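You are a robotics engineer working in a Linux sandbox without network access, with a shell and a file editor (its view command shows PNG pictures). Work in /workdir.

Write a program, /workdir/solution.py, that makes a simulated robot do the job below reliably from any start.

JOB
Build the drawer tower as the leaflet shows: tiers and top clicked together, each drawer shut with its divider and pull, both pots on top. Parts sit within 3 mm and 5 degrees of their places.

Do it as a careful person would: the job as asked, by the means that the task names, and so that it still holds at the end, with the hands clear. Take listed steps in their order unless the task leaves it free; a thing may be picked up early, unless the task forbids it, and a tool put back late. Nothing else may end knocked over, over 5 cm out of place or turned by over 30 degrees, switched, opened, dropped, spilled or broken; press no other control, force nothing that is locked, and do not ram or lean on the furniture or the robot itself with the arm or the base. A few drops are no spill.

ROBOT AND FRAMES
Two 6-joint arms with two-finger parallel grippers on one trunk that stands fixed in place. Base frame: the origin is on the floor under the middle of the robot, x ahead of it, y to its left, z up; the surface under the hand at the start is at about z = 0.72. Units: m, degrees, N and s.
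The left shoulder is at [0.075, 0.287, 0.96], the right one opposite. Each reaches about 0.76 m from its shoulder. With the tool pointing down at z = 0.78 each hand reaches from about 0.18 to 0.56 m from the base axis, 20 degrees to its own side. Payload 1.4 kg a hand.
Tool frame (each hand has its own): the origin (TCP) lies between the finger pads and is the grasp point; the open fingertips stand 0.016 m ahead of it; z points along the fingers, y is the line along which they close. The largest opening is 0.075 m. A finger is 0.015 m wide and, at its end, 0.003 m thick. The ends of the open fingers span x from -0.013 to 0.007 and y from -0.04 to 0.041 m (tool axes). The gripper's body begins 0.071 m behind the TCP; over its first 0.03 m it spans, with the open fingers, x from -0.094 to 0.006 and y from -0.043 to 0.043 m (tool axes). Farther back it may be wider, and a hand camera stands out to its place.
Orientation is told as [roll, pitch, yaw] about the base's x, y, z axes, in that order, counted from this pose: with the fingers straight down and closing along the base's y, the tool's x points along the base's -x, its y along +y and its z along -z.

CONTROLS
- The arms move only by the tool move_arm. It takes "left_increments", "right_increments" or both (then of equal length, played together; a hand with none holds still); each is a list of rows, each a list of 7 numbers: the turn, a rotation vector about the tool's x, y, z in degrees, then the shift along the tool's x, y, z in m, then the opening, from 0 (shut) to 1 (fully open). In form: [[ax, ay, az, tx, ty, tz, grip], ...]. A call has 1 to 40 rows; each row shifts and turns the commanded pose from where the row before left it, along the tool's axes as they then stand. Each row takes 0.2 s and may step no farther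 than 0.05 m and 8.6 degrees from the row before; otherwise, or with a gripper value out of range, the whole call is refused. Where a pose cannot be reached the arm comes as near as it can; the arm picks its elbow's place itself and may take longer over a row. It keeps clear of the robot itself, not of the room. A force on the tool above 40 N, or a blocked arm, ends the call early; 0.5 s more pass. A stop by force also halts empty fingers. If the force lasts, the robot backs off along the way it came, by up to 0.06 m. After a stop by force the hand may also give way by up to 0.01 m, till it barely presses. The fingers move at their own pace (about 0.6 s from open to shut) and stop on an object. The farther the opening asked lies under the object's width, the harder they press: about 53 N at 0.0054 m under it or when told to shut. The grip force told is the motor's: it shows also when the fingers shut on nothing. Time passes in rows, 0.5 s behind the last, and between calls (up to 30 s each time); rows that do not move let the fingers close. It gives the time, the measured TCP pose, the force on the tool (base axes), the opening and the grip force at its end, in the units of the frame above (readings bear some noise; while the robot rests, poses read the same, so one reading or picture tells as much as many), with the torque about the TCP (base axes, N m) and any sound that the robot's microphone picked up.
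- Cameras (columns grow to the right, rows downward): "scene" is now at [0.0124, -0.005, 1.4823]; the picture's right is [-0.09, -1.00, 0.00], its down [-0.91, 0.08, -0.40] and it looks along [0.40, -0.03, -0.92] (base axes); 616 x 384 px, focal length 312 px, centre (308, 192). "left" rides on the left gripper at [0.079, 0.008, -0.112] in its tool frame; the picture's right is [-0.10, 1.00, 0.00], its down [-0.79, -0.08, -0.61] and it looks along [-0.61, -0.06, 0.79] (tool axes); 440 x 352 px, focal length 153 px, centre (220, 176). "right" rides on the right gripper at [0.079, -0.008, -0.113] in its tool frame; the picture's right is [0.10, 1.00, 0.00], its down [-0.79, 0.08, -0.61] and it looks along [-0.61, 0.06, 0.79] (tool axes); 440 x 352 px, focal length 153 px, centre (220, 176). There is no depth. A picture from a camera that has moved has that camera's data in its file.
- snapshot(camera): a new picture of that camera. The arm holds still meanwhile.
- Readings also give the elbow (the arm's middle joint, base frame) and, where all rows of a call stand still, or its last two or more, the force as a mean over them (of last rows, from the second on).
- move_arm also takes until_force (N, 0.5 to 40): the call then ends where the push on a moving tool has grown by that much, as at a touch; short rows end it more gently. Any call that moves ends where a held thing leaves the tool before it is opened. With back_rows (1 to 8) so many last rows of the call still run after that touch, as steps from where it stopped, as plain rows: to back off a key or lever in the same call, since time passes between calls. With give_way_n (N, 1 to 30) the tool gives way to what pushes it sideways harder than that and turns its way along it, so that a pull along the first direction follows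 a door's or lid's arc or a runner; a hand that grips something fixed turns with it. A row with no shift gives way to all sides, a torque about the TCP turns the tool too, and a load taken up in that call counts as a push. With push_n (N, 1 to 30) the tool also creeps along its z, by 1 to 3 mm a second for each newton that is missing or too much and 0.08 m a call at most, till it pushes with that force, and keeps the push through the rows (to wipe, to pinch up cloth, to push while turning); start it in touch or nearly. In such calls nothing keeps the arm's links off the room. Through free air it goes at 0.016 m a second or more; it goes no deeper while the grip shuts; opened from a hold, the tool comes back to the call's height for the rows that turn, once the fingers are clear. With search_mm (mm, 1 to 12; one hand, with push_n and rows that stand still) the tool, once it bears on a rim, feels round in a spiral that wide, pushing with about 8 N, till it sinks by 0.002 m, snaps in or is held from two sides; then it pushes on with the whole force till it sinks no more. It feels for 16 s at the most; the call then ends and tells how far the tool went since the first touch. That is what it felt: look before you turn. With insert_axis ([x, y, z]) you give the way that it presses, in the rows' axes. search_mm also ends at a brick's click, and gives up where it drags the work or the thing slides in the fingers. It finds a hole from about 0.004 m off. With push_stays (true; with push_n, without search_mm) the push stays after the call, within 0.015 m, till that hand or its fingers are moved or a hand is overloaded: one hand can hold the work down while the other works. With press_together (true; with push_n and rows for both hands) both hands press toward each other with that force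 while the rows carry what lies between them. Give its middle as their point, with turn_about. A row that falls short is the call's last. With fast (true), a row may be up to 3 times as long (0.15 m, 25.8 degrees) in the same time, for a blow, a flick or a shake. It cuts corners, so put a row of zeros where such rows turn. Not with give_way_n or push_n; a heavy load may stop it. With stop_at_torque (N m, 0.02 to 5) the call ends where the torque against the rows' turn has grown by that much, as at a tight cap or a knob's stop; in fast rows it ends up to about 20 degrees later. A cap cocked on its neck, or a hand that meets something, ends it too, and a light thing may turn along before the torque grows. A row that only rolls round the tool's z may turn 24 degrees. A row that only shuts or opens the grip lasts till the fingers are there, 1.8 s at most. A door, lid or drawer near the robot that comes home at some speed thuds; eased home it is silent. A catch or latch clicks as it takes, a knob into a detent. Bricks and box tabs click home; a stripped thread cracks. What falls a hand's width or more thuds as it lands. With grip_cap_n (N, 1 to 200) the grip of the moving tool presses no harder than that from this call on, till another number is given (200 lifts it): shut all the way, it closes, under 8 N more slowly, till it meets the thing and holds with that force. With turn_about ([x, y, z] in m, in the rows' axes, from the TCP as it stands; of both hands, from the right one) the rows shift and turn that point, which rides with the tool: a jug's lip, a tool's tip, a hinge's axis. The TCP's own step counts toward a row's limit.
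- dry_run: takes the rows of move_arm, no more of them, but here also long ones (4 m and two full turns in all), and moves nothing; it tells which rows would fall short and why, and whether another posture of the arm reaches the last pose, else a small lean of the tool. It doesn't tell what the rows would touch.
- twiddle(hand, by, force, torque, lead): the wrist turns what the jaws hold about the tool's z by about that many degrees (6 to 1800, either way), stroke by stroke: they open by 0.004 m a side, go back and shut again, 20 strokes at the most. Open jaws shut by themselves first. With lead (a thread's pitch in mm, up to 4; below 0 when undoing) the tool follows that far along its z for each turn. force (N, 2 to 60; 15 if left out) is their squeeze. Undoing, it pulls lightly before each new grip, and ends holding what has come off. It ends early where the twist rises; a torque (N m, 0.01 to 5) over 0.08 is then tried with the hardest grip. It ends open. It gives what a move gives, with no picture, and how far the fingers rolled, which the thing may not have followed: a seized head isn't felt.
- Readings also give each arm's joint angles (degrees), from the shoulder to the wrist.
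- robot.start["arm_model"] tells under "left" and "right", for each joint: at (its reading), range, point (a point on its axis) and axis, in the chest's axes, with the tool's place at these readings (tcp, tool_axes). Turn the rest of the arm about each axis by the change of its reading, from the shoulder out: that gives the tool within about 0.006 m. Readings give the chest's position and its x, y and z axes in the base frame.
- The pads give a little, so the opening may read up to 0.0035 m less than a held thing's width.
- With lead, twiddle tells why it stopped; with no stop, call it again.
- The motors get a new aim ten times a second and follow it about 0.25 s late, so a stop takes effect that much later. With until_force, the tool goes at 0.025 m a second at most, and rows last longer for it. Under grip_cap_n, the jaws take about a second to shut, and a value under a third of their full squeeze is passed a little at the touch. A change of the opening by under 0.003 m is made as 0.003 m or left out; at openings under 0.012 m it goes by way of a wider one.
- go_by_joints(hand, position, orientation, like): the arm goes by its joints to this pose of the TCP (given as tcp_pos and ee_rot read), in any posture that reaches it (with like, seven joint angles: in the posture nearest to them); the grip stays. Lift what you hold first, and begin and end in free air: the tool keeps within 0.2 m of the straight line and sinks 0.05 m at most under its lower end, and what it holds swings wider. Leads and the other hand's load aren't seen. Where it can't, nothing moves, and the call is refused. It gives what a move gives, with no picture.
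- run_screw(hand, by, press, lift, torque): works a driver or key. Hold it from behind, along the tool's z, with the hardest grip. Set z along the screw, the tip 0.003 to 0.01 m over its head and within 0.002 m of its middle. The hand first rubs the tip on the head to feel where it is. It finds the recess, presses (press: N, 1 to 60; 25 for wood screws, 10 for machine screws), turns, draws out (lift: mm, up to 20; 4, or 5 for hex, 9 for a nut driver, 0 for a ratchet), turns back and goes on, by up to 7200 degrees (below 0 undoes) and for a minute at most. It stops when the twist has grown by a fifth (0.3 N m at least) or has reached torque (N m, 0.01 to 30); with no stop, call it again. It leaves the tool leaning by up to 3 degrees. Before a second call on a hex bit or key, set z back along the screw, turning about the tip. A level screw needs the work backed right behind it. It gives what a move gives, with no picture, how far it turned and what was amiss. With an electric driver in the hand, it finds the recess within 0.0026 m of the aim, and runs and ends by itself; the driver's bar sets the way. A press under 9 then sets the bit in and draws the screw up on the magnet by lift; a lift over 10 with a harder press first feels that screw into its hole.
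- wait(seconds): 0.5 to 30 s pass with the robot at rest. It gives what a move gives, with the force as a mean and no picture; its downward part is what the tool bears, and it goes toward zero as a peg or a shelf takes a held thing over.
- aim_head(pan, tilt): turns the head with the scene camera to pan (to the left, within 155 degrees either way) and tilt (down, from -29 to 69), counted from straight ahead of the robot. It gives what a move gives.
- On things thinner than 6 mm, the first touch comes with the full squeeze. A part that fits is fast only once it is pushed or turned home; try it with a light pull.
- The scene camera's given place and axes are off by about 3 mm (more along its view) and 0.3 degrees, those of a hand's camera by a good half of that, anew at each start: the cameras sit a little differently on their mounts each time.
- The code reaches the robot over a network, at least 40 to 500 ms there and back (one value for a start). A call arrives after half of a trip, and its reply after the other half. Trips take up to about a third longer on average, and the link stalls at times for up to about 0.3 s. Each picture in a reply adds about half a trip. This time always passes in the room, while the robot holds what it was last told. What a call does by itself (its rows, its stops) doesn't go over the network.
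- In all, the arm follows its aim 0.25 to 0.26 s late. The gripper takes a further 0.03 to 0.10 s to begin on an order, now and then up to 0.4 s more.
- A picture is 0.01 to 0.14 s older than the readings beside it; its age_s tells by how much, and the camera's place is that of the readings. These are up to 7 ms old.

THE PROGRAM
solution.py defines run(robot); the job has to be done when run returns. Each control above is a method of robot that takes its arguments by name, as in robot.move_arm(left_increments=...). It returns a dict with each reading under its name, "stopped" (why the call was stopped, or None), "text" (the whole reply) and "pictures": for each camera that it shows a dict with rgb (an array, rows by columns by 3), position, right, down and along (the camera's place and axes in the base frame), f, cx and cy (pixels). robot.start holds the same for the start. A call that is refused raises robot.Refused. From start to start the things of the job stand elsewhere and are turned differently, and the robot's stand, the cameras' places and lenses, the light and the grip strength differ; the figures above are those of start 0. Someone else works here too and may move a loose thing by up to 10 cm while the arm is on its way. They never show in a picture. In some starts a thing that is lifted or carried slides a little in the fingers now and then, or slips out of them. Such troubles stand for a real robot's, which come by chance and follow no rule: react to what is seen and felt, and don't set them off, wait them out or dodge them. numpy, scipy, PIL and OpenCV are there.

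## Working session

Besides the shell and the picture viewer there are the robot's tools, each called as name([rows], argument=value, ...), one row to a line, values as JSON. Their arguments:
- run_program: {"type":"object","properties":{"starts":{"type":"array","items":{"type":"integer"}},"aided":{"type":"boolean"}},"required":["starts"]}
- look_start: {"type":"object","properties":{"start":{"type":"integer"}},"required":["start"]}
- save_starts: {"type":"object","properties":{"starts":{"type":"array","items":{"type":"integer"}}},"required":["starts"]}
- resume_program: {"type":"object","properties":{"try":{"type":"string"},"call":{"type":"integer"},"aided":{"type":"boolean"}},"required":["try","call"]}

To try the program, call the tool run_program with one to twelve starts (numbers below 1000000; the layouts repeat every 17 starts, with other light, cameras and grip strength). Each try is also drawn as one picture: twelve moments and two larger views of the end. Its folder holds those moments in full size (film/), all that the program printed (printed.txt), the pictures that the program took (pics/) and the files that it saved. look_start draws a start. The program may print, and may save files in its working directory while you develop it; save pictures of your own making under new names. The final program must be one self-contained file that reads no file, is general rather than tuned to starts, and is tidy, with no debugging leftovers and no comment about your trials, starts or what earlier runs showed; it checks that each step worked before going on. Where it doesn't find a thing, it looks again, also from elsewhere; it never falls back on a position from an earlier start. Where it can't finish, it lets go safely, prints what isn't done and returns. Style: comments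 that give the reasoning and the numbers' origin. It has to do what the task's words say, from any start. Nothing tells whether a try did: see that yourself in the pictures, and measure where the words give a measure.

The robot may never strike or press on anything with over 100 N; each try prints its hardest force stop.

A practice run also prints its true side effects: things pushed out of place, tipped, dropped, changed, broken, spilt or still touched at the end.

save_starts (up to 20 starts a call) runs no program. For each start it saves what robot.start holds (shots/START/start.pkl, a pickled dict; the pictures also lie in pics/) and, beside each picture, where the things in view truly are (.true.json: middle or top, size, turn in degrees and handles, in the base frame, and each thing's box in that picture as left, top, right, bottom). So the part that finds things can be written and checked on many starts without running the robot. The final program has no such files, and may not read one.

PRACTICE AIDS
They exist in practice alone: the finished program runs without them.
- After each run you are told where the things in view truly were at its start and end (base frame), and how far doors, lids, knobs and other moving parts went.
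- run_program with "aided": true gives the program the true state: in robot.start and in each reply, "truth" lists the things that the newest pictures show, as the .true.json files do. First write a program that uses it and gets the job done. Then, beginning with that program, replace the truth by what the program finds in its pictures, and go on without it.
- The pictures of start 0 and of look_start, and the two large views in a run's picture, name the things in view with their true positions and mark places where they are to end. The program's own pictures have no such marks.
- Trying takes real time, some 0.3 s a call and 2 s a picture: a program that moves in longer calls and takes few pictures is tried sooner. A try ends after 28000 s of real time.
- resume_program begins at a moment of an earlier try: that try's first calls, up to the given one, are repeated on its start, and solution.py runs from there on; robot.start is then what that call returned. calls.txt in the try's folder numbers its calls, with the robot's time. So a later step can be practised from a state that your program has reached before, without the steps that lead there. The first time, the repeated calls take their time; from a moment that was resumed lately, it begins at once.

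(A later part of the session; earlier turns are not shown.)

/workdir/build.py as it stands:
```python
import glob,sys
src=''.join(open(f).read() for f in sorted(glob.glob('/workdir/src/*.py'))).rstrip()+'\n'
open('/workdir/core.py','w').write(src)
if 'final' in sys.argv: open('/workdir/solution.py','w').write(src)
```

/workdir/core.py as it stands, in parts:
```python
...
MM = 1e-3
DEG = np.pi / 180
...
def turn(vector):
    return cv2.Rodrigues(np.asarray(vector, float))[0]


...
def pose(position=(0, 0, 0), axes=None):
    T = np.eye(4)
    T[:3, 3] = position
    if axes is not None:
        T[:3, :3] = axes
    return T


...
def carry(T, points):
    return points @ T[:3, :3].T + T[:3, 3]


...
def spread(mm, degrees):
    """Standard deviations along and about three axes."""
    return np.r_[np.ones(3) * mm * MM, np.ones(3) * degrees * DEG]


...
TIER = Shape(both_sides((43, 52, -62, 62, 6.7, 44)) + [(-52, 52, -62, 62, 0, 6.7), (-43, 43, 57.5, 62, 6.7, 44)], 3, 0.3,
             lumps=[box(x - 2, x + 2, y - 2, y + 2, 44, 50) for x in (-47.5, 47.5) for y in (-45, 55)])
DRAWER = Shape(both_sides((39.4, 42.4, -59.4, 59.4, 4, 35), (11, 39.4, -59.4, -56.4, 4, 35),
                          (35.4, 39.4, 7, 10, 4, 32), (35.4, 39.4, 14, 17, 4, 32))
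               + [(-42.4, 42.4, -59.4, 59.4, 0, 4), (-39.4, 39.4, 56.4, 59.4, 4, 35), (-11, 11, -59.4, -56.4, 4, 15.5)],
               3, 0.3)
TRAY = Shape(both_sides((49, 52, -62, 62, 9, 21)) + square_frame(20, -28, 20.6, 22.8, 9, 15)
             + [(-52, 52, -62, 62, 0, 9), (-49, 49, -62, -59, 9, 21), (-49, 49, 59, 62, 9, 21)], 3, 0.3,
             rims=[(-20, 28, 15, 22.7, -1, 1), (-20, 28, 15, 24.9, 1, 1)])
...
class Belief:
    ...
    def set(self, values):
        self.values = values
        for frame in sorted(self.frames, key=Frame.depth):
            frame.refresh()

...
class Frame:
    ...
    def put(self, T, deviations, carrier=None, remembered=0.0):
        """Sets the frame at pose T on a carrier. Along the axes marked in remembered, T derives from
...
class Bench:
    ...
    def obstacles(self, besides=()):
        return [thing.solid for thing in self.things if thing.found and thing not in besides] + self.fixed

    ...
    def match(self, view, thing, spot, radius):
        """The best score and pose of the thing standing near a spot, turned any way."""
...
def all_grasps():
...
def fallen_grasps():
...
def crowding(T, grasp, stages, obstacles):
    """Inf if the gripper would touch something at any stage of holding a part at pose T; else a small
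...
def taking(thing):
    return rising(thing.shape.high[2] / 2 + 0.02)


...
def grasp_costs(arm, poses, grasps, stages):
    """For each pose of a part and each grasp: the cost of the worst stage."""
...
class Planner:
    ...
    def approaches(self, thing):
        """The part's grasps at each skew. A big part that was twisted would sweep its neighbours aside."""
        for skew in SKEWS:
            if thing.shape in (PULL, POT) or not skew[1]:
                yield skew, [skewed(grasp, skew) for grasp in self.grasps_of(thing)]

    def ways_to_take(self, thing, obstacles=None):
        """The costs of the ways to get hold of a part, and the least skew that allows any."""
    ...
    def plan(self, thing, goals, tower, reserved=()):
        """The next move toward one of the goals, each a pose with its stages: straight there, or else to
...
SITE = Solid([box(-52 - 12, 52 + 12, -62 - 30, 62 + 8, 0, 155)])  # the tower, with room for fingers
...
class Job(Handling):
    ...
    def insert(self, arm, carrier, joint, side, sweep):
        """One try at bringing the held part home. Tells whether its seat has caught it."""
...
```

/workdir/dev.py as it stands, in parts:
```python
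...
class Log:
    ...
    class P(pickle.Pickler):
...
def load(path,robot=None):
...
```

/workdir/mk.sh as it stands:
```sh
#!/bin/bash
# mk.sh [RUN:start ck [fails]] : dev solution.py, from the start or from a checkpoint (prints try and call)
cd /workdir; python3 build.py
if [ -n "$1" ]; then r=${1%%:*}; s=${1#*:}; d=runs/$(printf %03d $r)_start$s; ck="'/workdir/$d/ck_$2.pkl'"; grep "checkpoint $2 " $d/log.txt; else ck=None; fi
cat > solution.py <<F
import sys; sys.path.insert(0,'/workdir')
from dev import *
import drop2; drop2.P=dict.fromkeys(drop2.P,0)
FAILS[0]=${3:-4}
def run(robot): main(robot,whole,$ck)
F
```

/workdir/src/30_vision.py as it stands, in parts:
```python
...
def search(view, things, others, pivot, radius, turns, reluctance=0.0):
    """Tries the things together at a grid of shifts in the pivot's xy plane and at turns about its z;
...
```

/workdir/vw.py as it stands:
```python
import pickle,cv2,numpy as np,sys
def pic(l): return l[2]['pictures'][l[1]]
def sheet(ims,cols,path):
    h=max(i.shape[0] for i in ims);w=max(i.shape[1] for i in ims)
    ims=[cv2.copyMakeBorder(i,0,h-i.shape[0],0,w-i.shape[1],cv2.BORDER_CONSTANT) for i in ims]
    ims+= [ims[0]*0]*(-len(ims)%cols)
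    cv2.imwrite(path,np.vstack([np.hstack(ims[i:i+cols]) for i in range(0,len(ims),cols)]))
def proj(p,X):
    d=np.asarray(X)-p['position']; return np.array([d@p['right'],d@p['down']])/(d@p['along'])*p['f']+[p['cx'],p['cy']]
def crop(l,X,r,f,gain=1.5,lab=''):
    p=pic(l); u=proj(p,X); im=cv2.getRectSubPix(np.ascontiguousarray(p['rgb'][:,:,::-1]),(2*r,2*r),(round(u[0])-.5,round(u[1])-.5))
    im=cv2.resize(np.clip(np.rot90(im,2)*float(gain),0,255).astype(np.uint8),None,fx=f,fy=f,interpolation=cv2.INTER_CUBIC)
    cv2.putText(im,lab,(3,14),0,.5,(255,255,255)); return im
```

View /workdir/runs/057_start407/film.png

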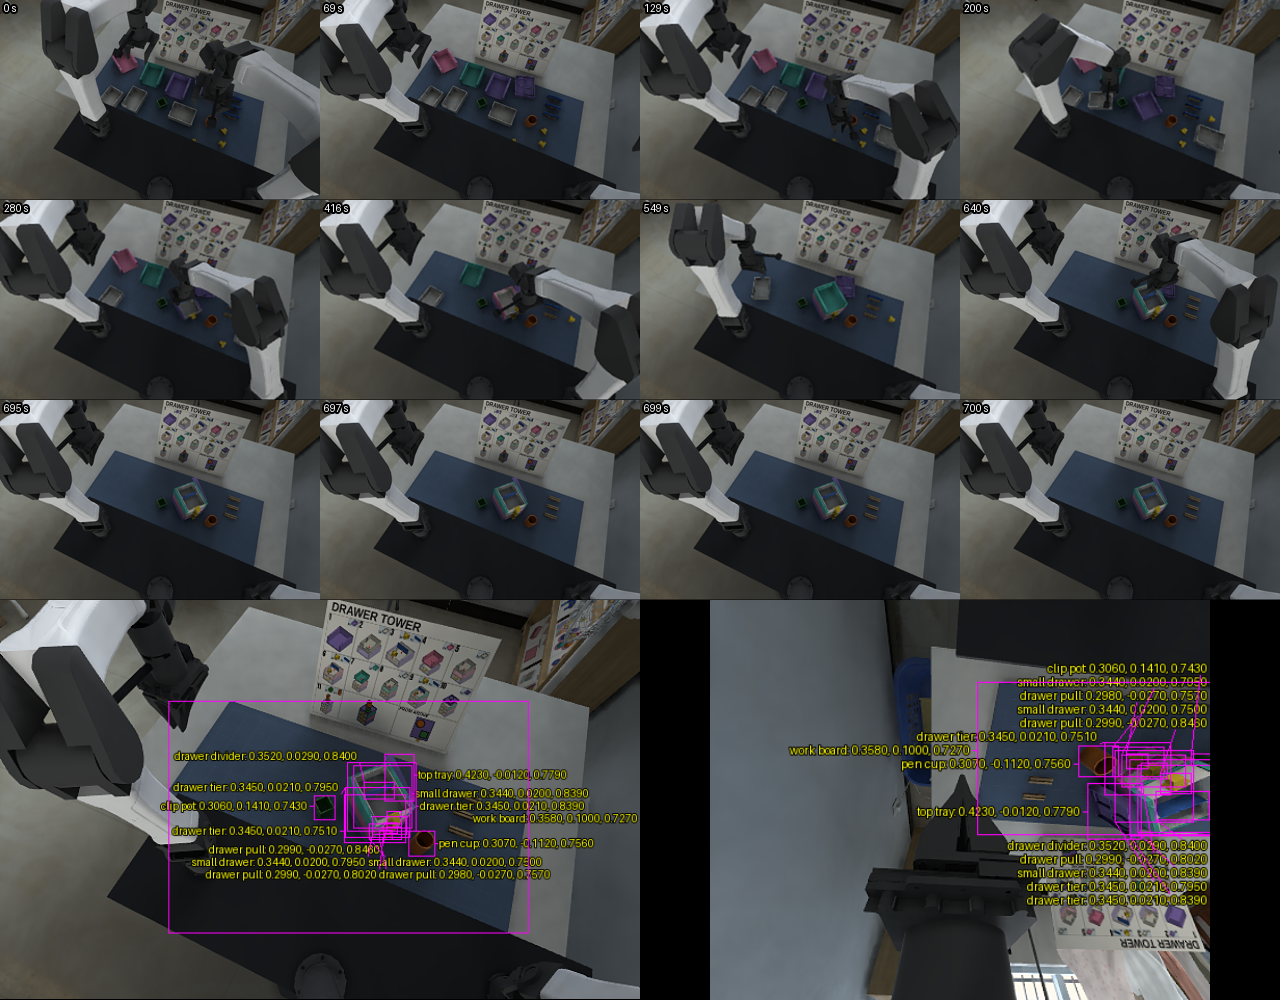

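```bash
cd /workdir; ls runs/057_start407 runs/057_start407/film; tail -75 runs/057_start407/calls.txt | cut -c1-110 | awk 'NR%3==0' ; cat fp.py; cat rp.py | head -40
```

```text
runs/057_start407:
calls.txt
film
film.png
pics
printed.txt
solution.py

runs/057_start407/film:
00_0s.png
01_69s.png
02_129s.png
03_200s.png
04_280s.png
05_416s.png
06_549s.png
07_640s.png
08_695s.png
09_697s.png
10_699s.png
11_700s.png
363 595.8 s move_arm
366 600.5 s move_arm
369 603.5 s move_arm
372 605.5 s snapshot
375 615.9 s move_arm
378 617.0 s snapshot
381 620.4 s move_arm
384 628.0 s snapshot
387 630.3 s snapshot
390 635.6 s move_arm
393 638.5 s move_arm
396 640.3 s snapshot
399 645.9 s move_arm
402 649.0 s move_arm
405 652.4 s move_arm
408 656.2 s move_arm
411 660.8 s go_by_joints
414 665.0 s snapshot
417 669.0 s snapshot
420 677.2 s move_arm
423 694.7 s move_arm
426 695.8 s snapshot
429 697.1 s snapshot
432 698.8 s snapshot
435 700.1 s snapshot
# fp.py RUN:start call,call.. [cols] [scale]: the pictures of a final run, by call number
import sys,glob,cv2,re
from vw import sheet
r,s=sys.argv[1].split(':'); d='runs/%03d_start%s'%(int(r),s)
calls=[int(l.split()[0]) for l in open(d+'/calls.txt') if 'snapshot' in l]
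pics=sorted((p for p in glob.glob(d+'/pics/*.png') if '/000_' not in p),key=lambda p:int(re.search(r'/(\d+)_[a-z]+.png',p)[1]))
assert len(pics)==len(calls),(len(pics),len(calls))
ims=[]; sc=float(sys.argv[4]) if len(sys.argv)>4 else 1
for n in map(int,sys.argv[2].split(',')):
    p=pics[calls.index(n)]; im=cv2.imread(p); im=im if 'scene' in p else im[::-1,::-1].copy()
    im=cv2.convertScaleAbs(cv2.resize(im,None,fx=sc,fy=sc,interpolation=cv2.INTER_CUBIC),alpha=1.5); cv2.putText(im,str(n),(3,14),0,.5,(0,255,255)); ims.append(im)
sheet(ims,int(sys.argv[3]) if len(sys.argv)>3 else 2,'v/a.png')
"""offline replay of a recorded run: rp.start('38:230','stock') -> job ; calls return the recorded replies"""
from dev import *
import dev
from PIL import Image
class End(Exception): pass
class Refused(Exception): pass
def rundir(a):
    r,_,s=a.partition(':'); return glob.glob('/workdir/runs/%03d_start%s'%(int(r),s or '*'))[0]
def picture(p):
    d=json.load(open(p[:-4]+'.json')); d['rgb']=np.array(Image.open(p).convert('RGB')); return d
class Replay:
    Refused=Refused
    def __init__(s,d,n=0,until=1e9):
        s.calls={c[0]:c for c in pickle.load(open(d+'/calls.pkl','rb'))}; s.n=n; s.until=until
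        s.start=pickle.load(open(d+'/start.pkl','rb')) if os.path.exists(d+'/start.pkl') else {}
        pics=[p for p in sorted(glob.glob(d+'/pics/*.png')) if not os.path.basename(p).startswith('000')]
        snaps=[k for k in sorted(s.calls) if s.calls[k][1]=='snapshot']; s.pics=dict(zip(snaps,pics[-len(snaps):]))
    def __getattr__(s,name):
        def call(**kw):
            s.n+=1
            if s.n>s.until or s.n not in s.calls: raise End('end')
            n,nm_,k,r=s.calls[s.n]
            if nm_!=name or (name=='snapshot' and k!=kw): raise End('diverged at %d: %s for %s'%(n,name,nm_))
            if name=='snapshot': r=dict(r,pictures={kw['camera']:picture(s.pics[n])})
            s.asked=kw; s.recorded=k
            return r
        return call
def start(run,ck,until=1e9):
    d=rundir(run); os.makedirs('/tmp/rp',exist_ok=True); os.chdir('/tmp/rp'); r=Replay(d,0,until)
    if ck is None: return Job(Log(r))
    j=load(d+'/ck_%s.pkl'%ck,r); r.n=j.bench.robot.n; return j
def go(j):
    try: whole(j)
    except End as e: print(e)
if __name__=='__main__': go(start(sys.argv[1],sys.argv[2],int(sys.argv[3]) if len(sys.argv)>3 else 1e9))
```

```bash
cd /workdir && sed -n '385,426p' runs/057_start407/calls.txt | grep snapshot | awk '{printf "%s ",$1}'; L=$(sed -n '392,424p' runs/057_start407/calls.txt | grep snapshot | awk '{printf "%s,",$1}' | sed 's/,$//'); python3 fp.py 57:407 $L 4 0.8
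```

```text
387 392 395 396 398 400 413 414 415 417 419 421 424 425 426 
```

View /workdir/v/a.png

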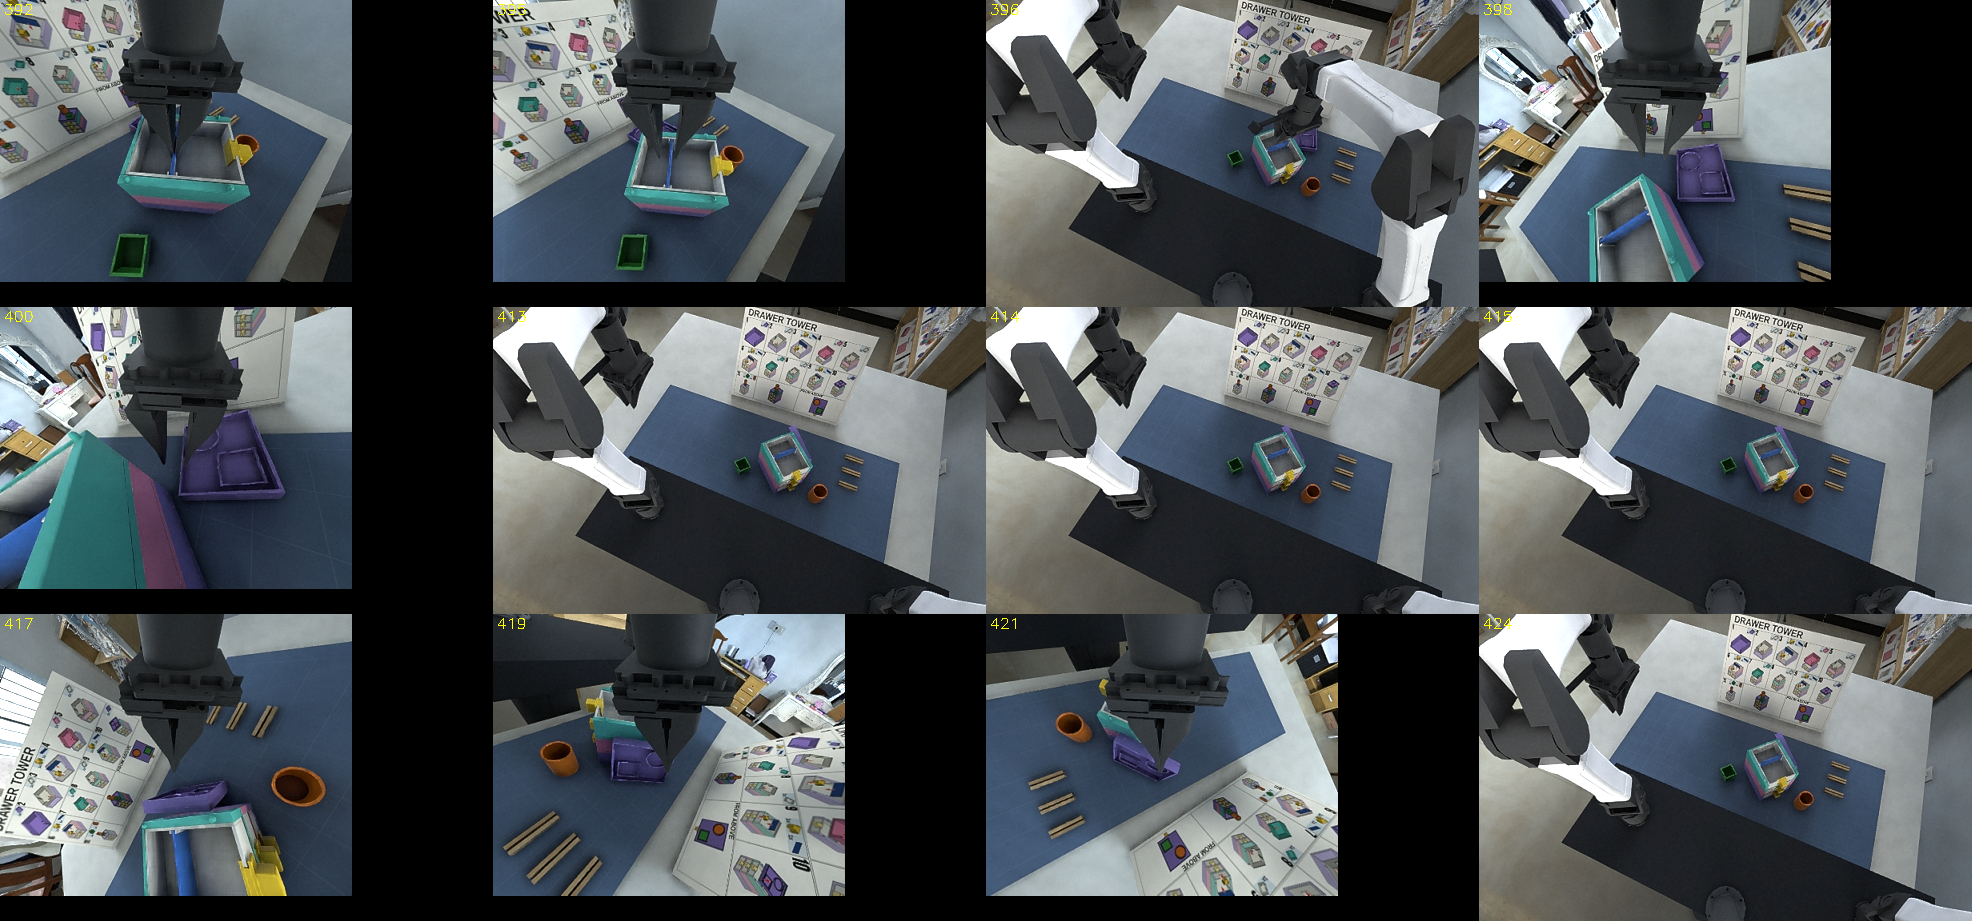

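```bash
cd /workdir && ./mk.sh "" "" 3; cat drop2.py
```

```text
"""dev: the whole job, letting go of parts in mid-carry"""
from dev import *
import drop
from drop import DROP
P={DIVIDER:.7,PULL:.2,POT:.8,CUP:.8,TIER:.25,DRAWER:.25,TRAY:.3}; DONE=set(); SEED=[0]
def _f(r,j,t,goals,waiting=()):
    if goals and id(t) not in DONE and j.bench.tiers[0].built:
        DONE.add(id(t)); DROP['now']=drop.RNG.random()<P[t.shape]
hook(Job,'fetch',_f)
hook(Job,'insert',None,lambda *a:DROP.update(now=False))
def _loc(r,b,t,s,spot):
    tr=[x for x in b.robot.truth or [] if KIND.get(x['name']) is t.shape]; c=carry(t.pose,t.shape.middle) if t.found else spot
    x=min(tr,key=lambda x:np.linalg.norm(c-x['centre']),default=None)
    print(' LOCATE n=%d'%b.robot.n,nm(t),'views',len(s),'found',t.found,'fallen',t.fallen,'tilt %d'%(tilt_of(t.pose)/DEG),*(['true tilt %d z %d err'%(x['tilt'],(x['centre'][2]-BOARD_TOP)/MM),((c-x['centre'])/MM).round()] if x else []))
hook(Bench,'locate',_loc)
hook(Job,'hand_over',lambda r,j,g,m:print(' HANDED n=%d'%j.bench.robot.n),lambda j,g,m:print(' hand_over n=%d'%j.bench.robot.n,m.goal[:3,3]))
hook(Job,'rescue',lambda r,j,t:print(' RESCUED',nm(t)),lambda j,t:save(j,'r%d'%j.bench.robot.n))
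def dropping(j):
    drop.RNG=np.random.default_rng(SEED[0]+int(abs(j.bench.robot.start['right_tcp_pos'][0]*1e4+j.bench.head.pose[0,3]*1e5))); whole(j)
OUT=[]
def _dump(b,t,sightings,spot):
    nmz={id(v):k for k,v in vars(core).items() if isinstance(v,Solid)}
    tr=[x for x in b.robot.truth or [] if KIND.get(x['name']) is t.shape and all(np.linalg.norm(carry(o.pose,o.shape.middle)-x['centre'])>.012 for o in b.things if o.found and o.shape is t.shape)]
    if not tr: return
    OUT.append(dict(name=t.name,shape=nmz[id(t.shape)],colour=t.colour,truth=tr[0],spot=spot,n=b.robot.n,board=b.board,solids=[(nmz[id(s)],T,c) for s,T,c in b.obstacles([t])],
      views=[dict(rgb=v.rgb.astype(np.uint8),f=v.f,centre=v.centre,pose=P,light=v.light,hands=[(('F',1 if s is FINGERS[1] else -1) if s in FINGERS.values() else nmz[id(s)],T) for s,T in v.hands]) for v,P in sightings]))
    pickle.dump(OUT,open('drops.pkl','wb'))
hook(Bench,'locate',None,_dump)
```

run_program(starts=[407], aided=true)

```text
start 407: the program ran to its end; ended at 771 s after 466 calls; force stops 0; side effects: none; picture: runs/058_start407/film.png
truly, at the start (base frame, m): drawer tier middle [0.428, 0.101, 0.751], turned -89.0 degrees; drawer pull middle [0.189, -0.072, 0.736], turned 118.0 degrees; small drawer middle [0.271, 0.279, 0.743], turned -93.0 degrees; drawer divider middle [0.487, -0.199, 0.741], turned -89.0 degrees; drawer pull middle [0.295, -0.188, 0.736], turned 59.0 degrees; small drawer middle [0.293, 0.026, 0.743], turned -180.0 degrees; drawer divider middle [0.435, -0.199, 0.741], turned -89.0 degrees; drawer divider middle [0.383, -0.2, 0.741], turned -89.0 degrees; drawer pull middle [0.232, -0.193, 0.736], turned 163.0 degrees; small drawer middle [0.223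, 0.395, 0.743], turned -97.0 degrees; pen cup middle [0.307, -0.112, 0.756], turned -103.0 degrees; clip pot middle [0.306, 0.141, 0.743], turned 140.0 degrees; drawer tier middle [0.465, 0.443, 0.751], turned -35.0 degrees; drawer tier middle [0.441, 0.256, 0.751], turned -85.0 degrees; top tray middle [0.493, -0.031, 0.736], turned -74.0 degrees; work board middle [0.358, 0.1, 0.727], turned -89.0 degrees
truly, at the end (base frame, m): drawer tier middle [0.344, 0.021, 0.751], turned -44.0 degrees; drawer pull middle [0.297, -0.027, 0.846], turned -44.0 degrees; small drawer middle [0.343, 0.019, 0.75], turned -44.0 degrees; drawer pull middle [0.298, -0.028, 0.757], turned -44.0 degrees; small drawer middle [0.343, 0.019, 0.795], turned -44.0 degrees; drawer pull middle [0.298, -0.028, 0.802], turned -44.0 degrees; small drawer middle [0.342, 0.02, 0.839], turned -44.0 degrees; pen cup middle [0.349, 0.054, 0.898], turned 122.0 degrees; clip pot middle [0.338, -0.013, 0.885], turned 136.0 degrees; drawer tier middle [0.344, 0.021, 0.795], turned -44.0 degrees; drawer tier middle [0.344, 0.021, 0.839], turned -44.0 degrees; top tray middle [0.344, 0.021, 0.869], turned -44.0 degrees; work board middle [0.358, 0.1, 0.727], turned -89.0 degrees
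```

```bash
cd /workdir && grep -n "STEP top_tray" -A22 runs/058_start407/log.txt | cut -c1-190; sed -n '396,412p' runs/057_start407/calls.txt; ls runs/058_start407/ck*
```

```text
175:STEP top_tray [ 0.491 -0.034] n=384
176-  look 388 0.1s teal_tier:85/0.91/0.83 pink_tier:44/1.00/1.00 purple_tier:45/0.91/0.91
177- grasp top_tray right skew [-24.   0.] [-50. -24.  27.] x [ 0. -1.  0.] w 4.0 n=395
178-  look 398 0.4s top_tray:120/0.93/0.95 teal_tier:60/1.00/0.96 drawer:60/0.93/0.94 pink_tier:12/1.00/1.00 purple_tier:4/0.75/0.75
179-  look 401 0.1s top_tray:120/0.95/0.96 teal_tier:44/0.89/0.91 drawer:28/1.00/1.00 pink_tier:16/1.00/1.00 purple_tier:14/1.00/1.00
180-  look 405 0.3s top_tray:120/0.97/0.98 teal_tier:46/0.89/0.92 drawer:25/1.00/1.00 pink_tier:17/0.88/0.88 purple_tier:15/0.80/0.80
181- insert top_tray 1 OK [-0.  -0.3  1.6  0.3  0.2 -0.3] true [ 0.7 -0.7  1.5  0. ] tilt 0
182-  look 408 0.1s teal_tier:18/1.00/1.00 pink_tier:16/1.00/1.00 purple_tier:14/0.93/0.93 top_tray:147/0.97/0.94
183- built top_tray [-0.   0.   0.2 -0.1 -0.  -0.1] true [ 0.7 -0.7  1.5  0. ] tilt 0
184-== checkpoint s12 call 408 t=658 real 751
185-  look 410 0.1s top_tray:143/0.99/0.97 teal_tier:72/0.97/0.98 pink_tier:51/0.98/0.96 purple_tier:49/1.00/1.00
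186-!! [415 t=668 move_arm] None heard: snap
187- clicked top_tray
188-STEP clip_pot [0.306 0.139] n=417
189-  look 422 0.1s pink_tier:49/0.98/0.99 purple_tier:50/0.88/0.89
190- survey n=422 1 wanted; not met: []
191- grasp clip_pot left  [ 0.  0. 32.] x [-1.  0.  0.] w 39.3 n=425
192-  look 428 0.1s clip_pot:87/0.99/0.99 top_tray:114/0.96/0.98 teal_tier:30/0.97/0.98 pink_tier:16/1.00/1.00 purple_tier:11/0.91/0.91
193-  look 431 0.3s clip_pot:87/0.98/0.97 top_tray:107/0.99/0.96 teal_tier:13/1.00/1.00 pink_tier:4/0.75/0.75 purple_tier:3/1.00/1.00
194-  look 436 0.2s clip_pot:63/0.97/0.99 top_tray:111/0.96/0.97 teal_tier:52/0.81/0.85 pink_tier:23/1.00/1.00 purple_tier:17/0.88/0.88
195- insert clip_pot -1 OK [-0.3 -0.2 -0.2 -0.1 -0.1 -0. ] true [-0.7 -0.6  0.5  0. ] tilt 0
196-  look 439 0.1s top_tray:143/0.99/0.98 teal_tier:26/1.00/1.00 pink_tier:16/1.00/1.00 purple_tier:5/1.00/1.00 clip_pot:88/0.95/0.95
197- built clip_pot [-0.1 -0.2 -0.1 -0.  -0.   0.1] true [-0.7 -0.6  0.5  0. ] tilt 0
396 640.3 s snapshot
397 644.4 s move_arm
398 644.5 s snapshot
399 645.9 s move_arm
400 646.0 s snapshot
401 648.2 s move_arm
402 649.0 s move_arm
403 649.9 s move_arm
404 650.8 s move_arm
405 652.4 s move_arm
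406 654.0 s move_arm
407 655.2 s move_arm
408 656.2 s move_arm
409 658.8 s move_arm
410 660.0 s move_arm
411 660.8 s go_by_joints
412 664.6 s move_arm
runs/058_start407/ck_s0.pkl
runs/058_start407/ck_s1.pkl
runs/058_start407/ck_s10.pkl
runs/058_start407/ck_s11.pkl
runs/058_start407/ck_s12.pkl
runs/058_start407/ck_s13.pkl
runs/058_start407/ck_s14.pkl
runs/058_start407/ck_s2.pkl
runs/058_start407/ck_s3.pkl
runs/058_start407/ck_s4.pkl
runs/058_start407/ck_s5.pkl
runs/058_start407/ck_s6.pkl
runs/058_start407/ck_s7.pkl
runs/058_start407/ck_s8.pkl
runs/058_start407/ck_s9.pkl
runs/058_start407/ck_stock.pkl
```

```bash
cd /workdir && python3 - <<'E'
import glob,re,collections
rows=collections.defaultdict(list)
for f in sorted(glob.glob('runs/0[345]*/log.txt')):
    L=open(f).read().split('\n')
    drop=any('DROP' in l for l in L)
    for i,l in enumerate(L):
        m=re.match(r' grasp (\S+) (\w+) (skew \[(.*?)\])? ?\[(.*?)\] x .* w (\S+)',l)
        if m:
            nxt=next((x for x in L[i+1:] if x.startswith((' built',' grasp','SETBACK',' DROP','DROP',' RESCUED',' HANDED'))),'')
            if 'DROP' in nxt: continue
            kind=m[1].split('_')[-1]; sk=tuple(round(float(v)) for v in m[4].split()) if m[4] else (0,0)
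            rows[kind,(abs(sk[0]),abs(sk[1]))].append((f[5:-8],float(m[6]),'slipped' in nxt))
for k in sorted(rows):
    r=rows[k]; print(k,len(r),'slips',[x[0] for x in r if x[2]],'w',sorted(set(round(x[1]) for x in r)) if k[1]==(0,0) else [x[1] for x in r][:24])
E
```

```text
('cup', (0, 0)) 71 slips [] w [40, 42, 43]
('divider', (0, 0)) 219 slips [] w [2, 29]
('divider', (14, 0)) 4 slips [] w [1.9, 2.3, 1.9, 2.3]
('divider', (24, 0)) 1 slips [] w [2.4]
('drawer', (0, 0)) 370 slips ['054_start11', '054_start9'] w [2, 5]
('drawer', (33, 0)) 1 slips [] w [2.1]
('pot', (0, 0)) 97 slips [] w [39, 40]
('pot', (0, 14)) 5 slips [] w [39.5, 39.2, 39.8, 39.9, 39.4]
('pull', (0, 0)) 254 slips ['040_start240'] w [15, 23, 24, 29]
('pull', (0, 14)) 4 slips [] w [30.0, 30.0, 29.9, 29.9]
('tier', (0, 0)) 229 slips [] w [3, 8, 9]
('tier', (14, 0)) 1 slips [] w [8.6]
('tray', (0, 0)) 71 slips ['041_start237', '052_start322'] w [2]
('tray', (14, 0)) 2 slips [] w [2.0, 2.3]
('tray', (24, 0)) 1 slips [] w [4.0]
```

```bash
cd /workdir && for r in 041_start237 052_start322; do echo "## $r"; grep -n "STEP top_tray" -A12 runs/$r/log.txt | head -14 | cut -c1-170; done; grep -H slipped runs/042*/printed.txt runs/057*/printed.txt; grep -l "has slipped" runs/*/log.txt | while read f; do echo $f $(grep -c DROP $f) $(grep -h "^SETBACK.*slipped" $f | sed -E 's/SETBACK n=[0-9]+ the //; s/ has slipped.*//' | tr '\n' ','); done | awk '$2==0'; echo; grep -h "JUMP" runs/05[23]*/log.txt | grep -oE "JUMP \S+ \[[^]]*\]" | awk '{print $2}' | sort | uniq -c
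```

```text
## 041_start237
## 052_start322
193:STEP top_tray [0.302 0.504] n=376
194-  look 379 0.0s top_tray:97/1.00/0.97
195- grasp top_tray left  [-50.  -8.  27.] x [ 0. -1.  0.] w 2.1 n=383
196-!! [385 t=686 move_arm] stopped in row 5 (left hand): the held thing left the tool; the commanded pose is now the measured one stopped in row 5 (left hand): the held 
197-SETBACK n=385 the top tray has slipped out ['advance', 'build_in', 'travel_to', 'travel', 'go', 'check_grip']
198-== checkpoint b385 call 385 t=686 real 1048
199-Setback: the top tray has slipped out
200- survey n=391 0 wanted; not met: []
201-  look 393 0.0s 
202-  look 395 0.0s 
203-  look 397 0.0s 
204- LOCATE n=397 top_tray views 4 found True fallen False tilt 0 true tilt 4 z 8 err [-4.  2.  2.]
205:STEP top_tray [0.292 0.58 ] n=397
206-  look 399 0.0s 
runs/042_start303/printed.txt:Setback: the top tray has slipped out
runs/042_start305/printed.txt:Setback: the drawer has slipped out
runs/057_start407/printed.txt:Setback: the top tray has slipped out
runs/040_start240/log.txt 0 pull,
runs/041_start237/log.txt 0 top tray,
runs/052_start322/log.txt 0 top tray,

     10 clip_pot
      9 drawer
      2 pink_tier
      5 pull
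     21 purple_tier
      2 top_tray
```

```bash
cd /workdir && python3 - <<'E'
import glob,re
for f in sorted(glob.glob('runs/0[45]*/log.txt')):
    L=open(f).read().split('\n')
    if any('DROP' in l for l in L): continue
    held=None; out=[]; first=False
    for l in L:
        m=re.match(r' grasp (\S+)',l)
        if m: held=m[1]; first=True; g=re.search(r'\[[^]]*\] x',l)[0][:-2]; sk='skew' in l
        elif l.startswith('  look') and held and first:
            first=False
            j=re.search(r'JUMP %s \[([^]]*)\]'%held,l)
            if j and not sk: out.append('%s %s'%(held,' '.join('%.0f'%float(v) for v in j[1].split())))
        elif 'left the tool' in l: out.append('OUT %s %s %s'%(held,g,re.search(r'row \d+',l)[0]))
    if out: print(f[5:-8],out)
E
grep -n -B8 "left the tool" runs/041_start237/log.txt | cut -c1-150 | head -14
```

```text
040_start236 ['pink_tier 2 -0 -3 0 0 0']
040_start238 ['clip_pot 0 0 -0 0 4 -0']
040_start240 ['OUT pull [ 0.  0. 20.] row 17']
040_start241 ['drawer -1 0 -4 -0 -0 -0', 'pink_tier 2 -0 9 -0 6 -0', 'pen_cup 1 -0 4 -0 2 0']
040_start242 ['pull -3 -0 -0 -0 0 0', 'clip_pot 2 -0 1 0 7 -0']
040_start244 ['drawer 2 0 4 0 6 0']
040_start245 ['clip_pot 0 0 1 0 4 0']
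041_start235 ['pen_cup 0 -0 -1 1 4 -0']
041_start237 ['OUT top_tray [-24. -60.  27.] row 2']
041_start242 ['drawer 7 0 6 -0 8 -0', 'clip_pot 1 -0 2 0 3 -0']
041_start243 ['purple_tier -1 -1 4 -0 0 0', 'pink_tier -1 -1 5 0 0 0', 'clip_pot 0 0 1 0 4 -0']
041_start244 ['teal_tier -2 -0 -2 -0 -0 0', 'top_tray -3 -0 2 0 -3 -0']
041_start247 ['pink_tier 2 0 3 -0 2 0']
041_start249 ['pink_tier 1 -0 -4 0 2 0']
052_start322 ['top_tray -0 1 1 -0 4 -0', 'drawer -0 0 6 0 1 0', 'drawer -2 0 4 -0 -6 -0', 'OUT top_tray [-50.  -8.  27.] row 5', 'top_tray -2 0 5 -0 -0 0']
052_start327 ['pink_tier -4 0 3 -0 -6 -0']
053_start321 ['drawer 2 -0 1 1 3 0', 'pink_tier 0 -0 -3 0 -0 -0']
053_start324 ['drawer -1 -0 4 0 -3 0']
053_start332 ['purple_tier 3 -1 2 0 2 0']
058_start407 ['drawer 2 0 9 -0 6 -0']
21- grasp pen_cup right  [ 0.  0. 52.] x [-1.  0.  0.] w 41.8 n=48
22- put_down pen_cup [ 0.415 -0.307]
23-  look 50 0.1s top_tray:138/0.97/0.97 pen_cup:54/1.00/1.00
24-  look 55 0.1s top_tray:153/0.99/0.98 pen_cup:71/0.99/0.99
25-  look 57 0.0s drawer:109/0.97/0.92
26- grasp top_tray right  [-24. -60.  27.] x [-1.  0.  0.] w 2.0 n=61
27- put_down top_tray [ 0.489 -0.081]
28-  look 63 0.0s top_tray:112/0.98/0.96
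29:!! [64 t=145 move_arm] stopped in row 2 (right hand): the held thing left the tool; the commanded pose is now the measured one stopped in row 2 (ri
```

```bash
cd /workdir && cat drop.py && cat > e2.py <<'E'
from dev import *
j=load('/workdir/runs/058_start407/ck_s11.pkl'); b=j.bench; t=b.tray; P=j.planner
base=b.tiers[0].pose
def lean(tilt,along,turn_=0,side=1):
    # underside against the tower's side, one long edge on the board
    R=turn(Z*turn_)@turn(side*tilt*Y); T=pose((0,0,0),R); o=carry(T,TRAY.outline)
    T[:3,3]=(side*0.052-(o[:,0].min() if side>0 else o[:,0].max()),along,-o[:,2].min()); return base@T
if __name__=='__main__':
  for tilt,along in ((80,.03),(75,0),(60,0),(45,0),(90,.0)):
    T=lean(tilt*DEG,along); t.put(T,spread(1,1)); print(tilt,along,carry(T,TRAY.middle))
    for skew,gr in P.approaches(t):
        reach=[(a.side,i) for a in b.arms for i,c in enumerate(grasp_costs(a,[T],gr,taking(t))[0]) if np.isfinite(c)]
        free=[i for i,g in enumerate(gr) if np.isfinite(crowding(T,g,taking(t),b.obstacles([t])))]
        print('  skew',(skew/DEG).round(),len(gr),'reach',len(reach),'free',len(free),'both',[(s,i) for s,i in reach if i in free][:6])
    w,s=P.ways_to_take(t); m=P.plan(t,[],(SITE,j.site,None)); print('  ways',len(w),'plan',m and (m.arm.side,m.goal[:3,3]))
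E
python3 e2.py; python3 - <<'E'
import sys; sys.path.insert(0,'/workdir')
from core import *
import collections
for nm,s in (('tray',TRAY),('drawer',DRAWER),('tier',TIER)):
    g=all_grasps()[s]; print(nm,len(g),collections.Counter((round(np.degrees(np.arccos(-x.pose[2,2]))),round(x.pose[2,0],1)) for x in g))
E
```

```text
"""dev: let go of parts in mid-carry"""
from dev import *
DROP={}; RNG=np.random.default_rng(0)
_follow=Arm.follow
def follow(s,path,pace=.04,free=True,extra=None,**o):
    if s.held is not None and DROP.get('now') and pace==.04 and free:
        aims,_=s.aims_for(path,pace,np.zeros((len(path),6)))
        if len(aims)>7:
            k=int(RNG.integers(2,min(len(aims),38))); rows=s.increments(aims[:k+2]); DROP['now']=False
            for r in rows[k:]: r[6]=min(1,(s.grasp.width+.007)/FULL_OPENING)
            s.note(s.robot.move_arm(**{s.side+'_increments':rows})); s.aim=aims[:k+2][-1]
            print('DROP',s.held.name,'row',k,'of',len(aims),'at',s.held.pose[:3,3],'n=%d'%s.robot.n)
            s.grip(s.grasp.width+.007); s.grip(0.); return False
    return _follow(s,path,pace,free,extra,**o)
Arm.follow=follow
def keep(view):
    view.frame=SimpleNamespace(pose=view.frame.pose); return view
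def stats(j,seed):
    global RNG
    RNG=np.random.default_rng(seed); b=j.bench; core.PATIENCE=3
    n=int(RNG.integers(2,7))
    while sum(t.built for t in b.things)<n:
        try: j.advance()
        except j.mishaps: j.recover()
    todo=[t for t in b.things if not t.built]; todo=[todo[i] for i in RNG.permutation(len(todo))]; todo.sort(key=lambda t:t.shape.radius>.06); out=[]; gone=[]
    for t in todo:
        try:
            m=j.fetch(t,[]); DROP['now']=True
            top=max(x.pose[2,3] for x in b.tower())
            j.travel_to(m.arm,pose((*j.site[:2,3],top+.08),j.site[:3,:3])@inverse(t.local) if RNG.random()<.6 else lifted(m.goal,.03)@inverse(t.local))
        except j.mishaps as e: print(e)
        DROP['now']=False
        try:
            for a in b.arms:
                if a.held: j.clear_away(a.held)
            if t.found: j.recover(); continue
            j.recover(); v=b.overview(); tr=b.robot.truth
            c=[x for x in tr if KIND.get(x['name']) is t.shape and all(np.linalg.norm(carry(o.pose,o.shape.middle)-x['centre'])>.012 for o in b.things if o.found and o.shape is t.shape) and all(np.linalg.norm(np.array(g)-x['centre'])>.004 for g in gone)]
            print('LIES',t.name,[(x['centre'],x['tilt']) for x in c],'seeds',np.array(b.seeds(v,t,.12))[:3])
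            if not c: continue
            x=c[0]; gone.append(x['centre']); views=[keep(v)]
            for a in j.views_of(np.array(x['centre'])+RNG.normal(0,.008,3),3,.17+1.5*t.shape.radius):
                v=b.close_view(a); b.observe(v); views.append(keep(v))
            nmz={id(v):k for k,v in vars(core).items() if isinstance(v,Solid)}
            for v in views: v.hands=[(('F',1 if s is FINGERS[1] else -1) if s in FINGERS.values() else nmz[id(s)],T) for s,T in v.hands]
            out.append(dict(name=t.name,shape=nmz[id(t.shape)],colour=t.colour,truth=x,views=[dict(rgb=v.rgb.astype(np.uint8),f=v.f,centre=v.centre,pose=v.frame.pose,hands=v.hands,light=v.light) for v in views],
                 solids=[(nmz[id(s)],T,c) for s,T,c in b.obstacles([t])],board=b.board))
            pickle.dump(out,open('drops.pkl','wb'))
            b.fixed.append((HEAP[int(t.shape.radius>.06)],pose(x['centre']),t.colour))
        except j.mishaps as e: print(e)
core.HEAP0,core.HEAP1=HEAP=[Solid([box(-22,22,-22,22,-12,12)]),Solid([box(-60,60,-60,60,-25,30)])]
NAMES.update({id(core.HEAP0):'HEAP0',id(core.HEAP1):'HEAP1'})
_sc=View.sort_colours
def sc(s,c,l): s.light=c,l; _sc(s,c,l)
View.sort_colours=sc
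80 0.03 [ 0.415 -0.01   0.779]
  skew [0. 0.] 28 reach 0 free 2 both []
  skew [14.  0.] 28 reach 0 free 2 both []
  skew [-14.   0.] 28 reach 0 free 4 both []
  skew [24.  0.] 28 reach 4 free 2 both []
  skew [-24.   0.] 28 reach 0 free 4 both []
  skew [33.  0.] 28 reach 4 free 4 both []
  skew [-33.   0.] 28 reach 0 free 4 both []
  ways 0 plan None
75 0 [ 0.397 -0.035  0.779]
  skew [0. 0.] 28 reach 0 free 6 both []
  skew [14.  0.] 28 reach 0 free 8 both []
  skew [-14.   0.] 28 reach 0 free 6 both []
  skew [24.  0.] 28 reach 4 free 8 both []
  skew [-24.   0.] 28 reach 6 free 6 both []
  skew [33.  0.] 28 reach 8 free 2 both []
  skew [-33.   0.] 28 reach 6 free 2 both []
  ways 0 plan None
60 0 [ 0.405 -0.043  0.776]
  skew [0. 0.] 28 reach 0 free 14 both []
  skew [14.  0.] 28 reach 0 free 14 both []
  skew [-14.   0.] 28 reach 2 free 10 both [('right', 11), ('right', 13)]
  skew [24.  0.] 28 reach 6 free 10 both [('right', 10), ('right', 12)]
  skew [-24.   0.] 28 reach 6 free 8 both [('right', 11), ('right', 13)]
  skew [33.  0.] 28 reach 14 free 8 both [('right', 8), ('right', 9), ('right', 10), ('right', 12)]
  skew [-33.   0.] 28 reach 6 free 5 both [('right', 11)]
  ways 2 plan ('right', array([ 0.253, -0.206,  0.726]))
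45 0 [ 0.412 -0.049  0.77 ]
  skew [0. 0.] 28 reach 2 free 10 both [('right', 11), ('right', 13)]
  skew [14.  0.] 28 reach 12 free 8 both [('right', 8), ('right', 9), ('right', 10), ('right', 12)]
  skew [-14.   0.] 28 reach 6 free 8 both [('right', 11), ('right', 13)]
  skew [24.  0.] 28 reach 14 free 18 both [('right', 8), ('right', 9), ('right', 10), ('right', 12), ('right', 14), ('right', 15)]
  skew [-24.   0.] 28 reach 6 free 8 both [('right', 11), ('right', 13)]
  skew [33.  0.] 28 reach 16 free 16 both [('right', 8), ('right', 9), ('right', 10), ('right', 12), ('right', 14), ('right', 15)]
  skew [-33.   0.] 28 reach 6 free 8 both [('right', 11), ('right', 13)]
  ways 2 plan ('right', array([ 0.253, -0.206,  0.726]))
90 0.0 [ 0.387 -0.025  0.778]
  skew [0. 0.] 28 reach 0 free 4 both []
  skew [14.  0.] 28 reach 0 free 0 both []
  skew [-14.   0.] 28 reach 0 free 4 both []
  skew [24.  0.] 28 reach 0 free 2 both []
  skew [-24.   0.] 28 reach 0 free 4 both []
  skew [33.  0.] 28 reach 0 free 4 both []
  skew [-33.   0.] 28 reach 0 free 4 both []
  ways 0 plan None
tray 28 Counter({(0, np.float64(0.0)): 28})
drawer 174 Counter({(15, np.float64(-0.3)): 44, (30, np.float64(-0.5)): 40, (42, np.float64(-0.7)): 36, (0, np.float64(0.0)): 32, (15, np.float64(0.3)): 18, (30, np.float64(0.5)): 4})
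tier 172 Counter({(15, np.float64(-0.3)): 32, (30, np.float64(-0.5)): 32, (42, np.float64(-0.7)): 32, (0, np.float64(0.0)): 28, (15, np.float64(0.3)): 24, (30, np.float64(0.5)): 12, (42, np.float64(0.7)): 12})
```

```bash
cd /workdir && cat runs/05[238]*/log.txt | grep '^ grasp' | grep -v skew | python3 -c "
import sys,re,collections,numpy as np
c=collections.Counter()
for l in sys.stdin:
    m=re.match(r' grasp (\S+) (\w+) +\[(.*?)\] x \[(.*?)\]',l); k=m[1].split('_')[-1]; p=[float(v) for v in m[3].split()]; x=[float(v) for v in m[4].split()]
    top=dict(drawer=35,tier=44,tray=21,pull=19.5,divider=30,pot=34,cup=60)[k]; s=abs(x[2]); co=(1-s*s)**.5
    c[k,round(top-(p[2]-16*co)),s,('front' if p[1]<-55 else 'back' if p[1]>55 else 'side') if k=='drawer' else '']+=1
for k in sorted(c): print(k,c[k])
"; python3 - <<'E'
import sys,time; sys.path.insert(0,'/workdir')
from core import *
t=time.time(); a=all_grasps(); print(time.time()-t); t=time.time(); f=fallen_grasps(); print(time.time()-t,[len(v) for v in f.values()])
import collections
print(collections.Counter((tuple((g.pose[:2,3]/MM+16*g.pose[:2,2]).round()),round(35-(g.pose[2,3]/MM+16*g.pose[2,2])+6*abs(g.pose[2,0])),round(g.pose[0,0],1),round(g.pose[2,0],1)) for g in a[DRAWER] if g.pose[1,3]<-.055).keys().__repr__().replace('np.float64','').replace('(','').replace(')',';'))
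E
```

```text
('cup', 22, 0.3, '') 16
('cup', 24, 0.0, '') 4
('divider', 11, 0.3, '') 2
('divider', 13, 0.0, '') 53
('drawer', 9, 0.3, 'front') 13
('drawer', 11, 0.0, 'front') 41
('drawer', 16, 0.0, 'side') 6
('drawer', 18, 0.3, 'back') 2
('drawer', 18, 0.3, 'front') 7
('drawer', 20, 0.0, 'back') 14
('drawer', 20, 0.0, 'front') 9
('pot', 13, 0.7, '') 1
('pot', 16, 0.3, '') 8
('pot', 18, 0.0, '') 14
('pull', 12, 0.5, '') 1
('pull', 14, 0.3, '') 43
('pull', 16, 0.0, '') 24
('tier', 22, 0.0, '') 1
('tier', 22, 0.5, '') 1
('tier', 23, 0.3, '') 19
('tier', 25, 0.0, '') 37
('tray', 10, 0.0, '') 21
0.5907697677612305
0.07906603813171387 [100, 96, 144, 72]
dict_keys[-19.0;, -58.0;;, 11, 1.0;, 0.0;;, -19.0;, -58.0;;, 11, -1.0;, 0.0;;, -19.0;, -58.0;;, 11, -1.0;, 0.3;;, -19.0;, -58.0;;, 11, 1.0;, -0.3;;, -19.0;, -58.0;;, 11, -1.0;, -0.3;;, -19.0;, -58.0;;, 11, -0.9;, 0.5;;, -19.0;, -58.0;;, 11, 0.9;, -0.5;;, -19.0;, -58.0;;, 11, -0.9;, -0.5;;, -19.0;, -58.0;;, 11, 0.7;, -0.7;;, -19.0;, -58.0;;, 11, -0.7;, -0.7;;, 19.0;, -58.0;;, 11, 1.0;, 0.0;;, 19.0;, -58.0;;, 11, -1.0;, 0.0;;, 19.0;, -58.0;;, 11, 1.0;, 0.3;;, 19.0;, -58.0;;, 11, 1.0;, -0.3;;, 19.0;, -58.0;;, 11, -1.0;, -0.3;;, 19.0;, -58.0;;, 11, 0.9;, 0.5;;, 19.0;, -58.0;;, 11, 0.9;, -0.5;;, 19.0;, -58.0;;, 11, -0.9;, -0.5;;, 19.0;, -58.0;;, 11, 0.7;, -0.7;;, 19.0;, -58.0;;, 11, -0.7;, -0.7;;, -22.0;, -58.0;;, 20, -1.0;, 0.0;;, -22.0;, -58.0;;, 20, -1.0;, 0.3;;, -22.0;, -58.0;;, 20, -1.0;, -0.3;;, -22.0;, -58.0;;, 20, 0.9;, -0.5;;, -22.0;, -58.0;;, 20, 0.7;, -0.7;;, 22.0;, -58.0;;, 20, 1.0;, 0.0;;, 22.0;, -58.0;;, 20, 1.0;, 0.3;;, 22.0;, -58.0;;, 20, 1.0;, -0.3;;, 22.0;, -58.0;;, 20, -0.9;, -0.5;;, 22.0;, -58.0;;, 20, -0.7;, -0.7;;];
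```

```bash
cd /workdir && python3 - <<'E'
import glob,re,collections
c=collections.defaultdict(lambda:[0,0,0])
for f in sorted(glob.glob('runs/04[0-9]*/log.txt')+glob.glob('runs/05*/log.txt')):
    g=None
    for l in open(f):
        m=re.match(r' grasp drawer (\w+) +\[(.*?)\] x \[(.*?)\]',l)
        if m:
            p=[float(v) for v in m[2].split()]; x=[float(v) for v in m[3].split()]; s=abs(x[2]); d=35-(p[2]-16*(1-s*s)**.5)+6*s
            where='front' if p[1]<-55 else 'back' if p[1]>55 else 'side'
            g=(where,round(d),'wide out' if where=='front' and p[0]*x[0]<0 else '',m[1]); first=True
        elif l.startswith(' grasp'): g=None
        elif l.startswith(' insert drawer') and g:
            if first: c[g][0]+=1; c[g][1]+='FAILED' in l
            else: c[g][2]+='FAILED' in l
            first=False
for k in sorted(c): print(k,c[k])
E
```

```text
('front', 11, '', 'left') [72, 3, 4]
('front', 11, '', 'right') [54, 0, 0]
('front', 11, 'wide out', 'left') [3, 1, 0]
('front', 11, 'wide out', 'right') [5, 0, 0]
('front', 20, '', 'left') [25, 2, 0]
('front', 20, '', 'right') [15, 0, 0]
('front', 20, 'wide out', 'right') [2, 0, 0]
```

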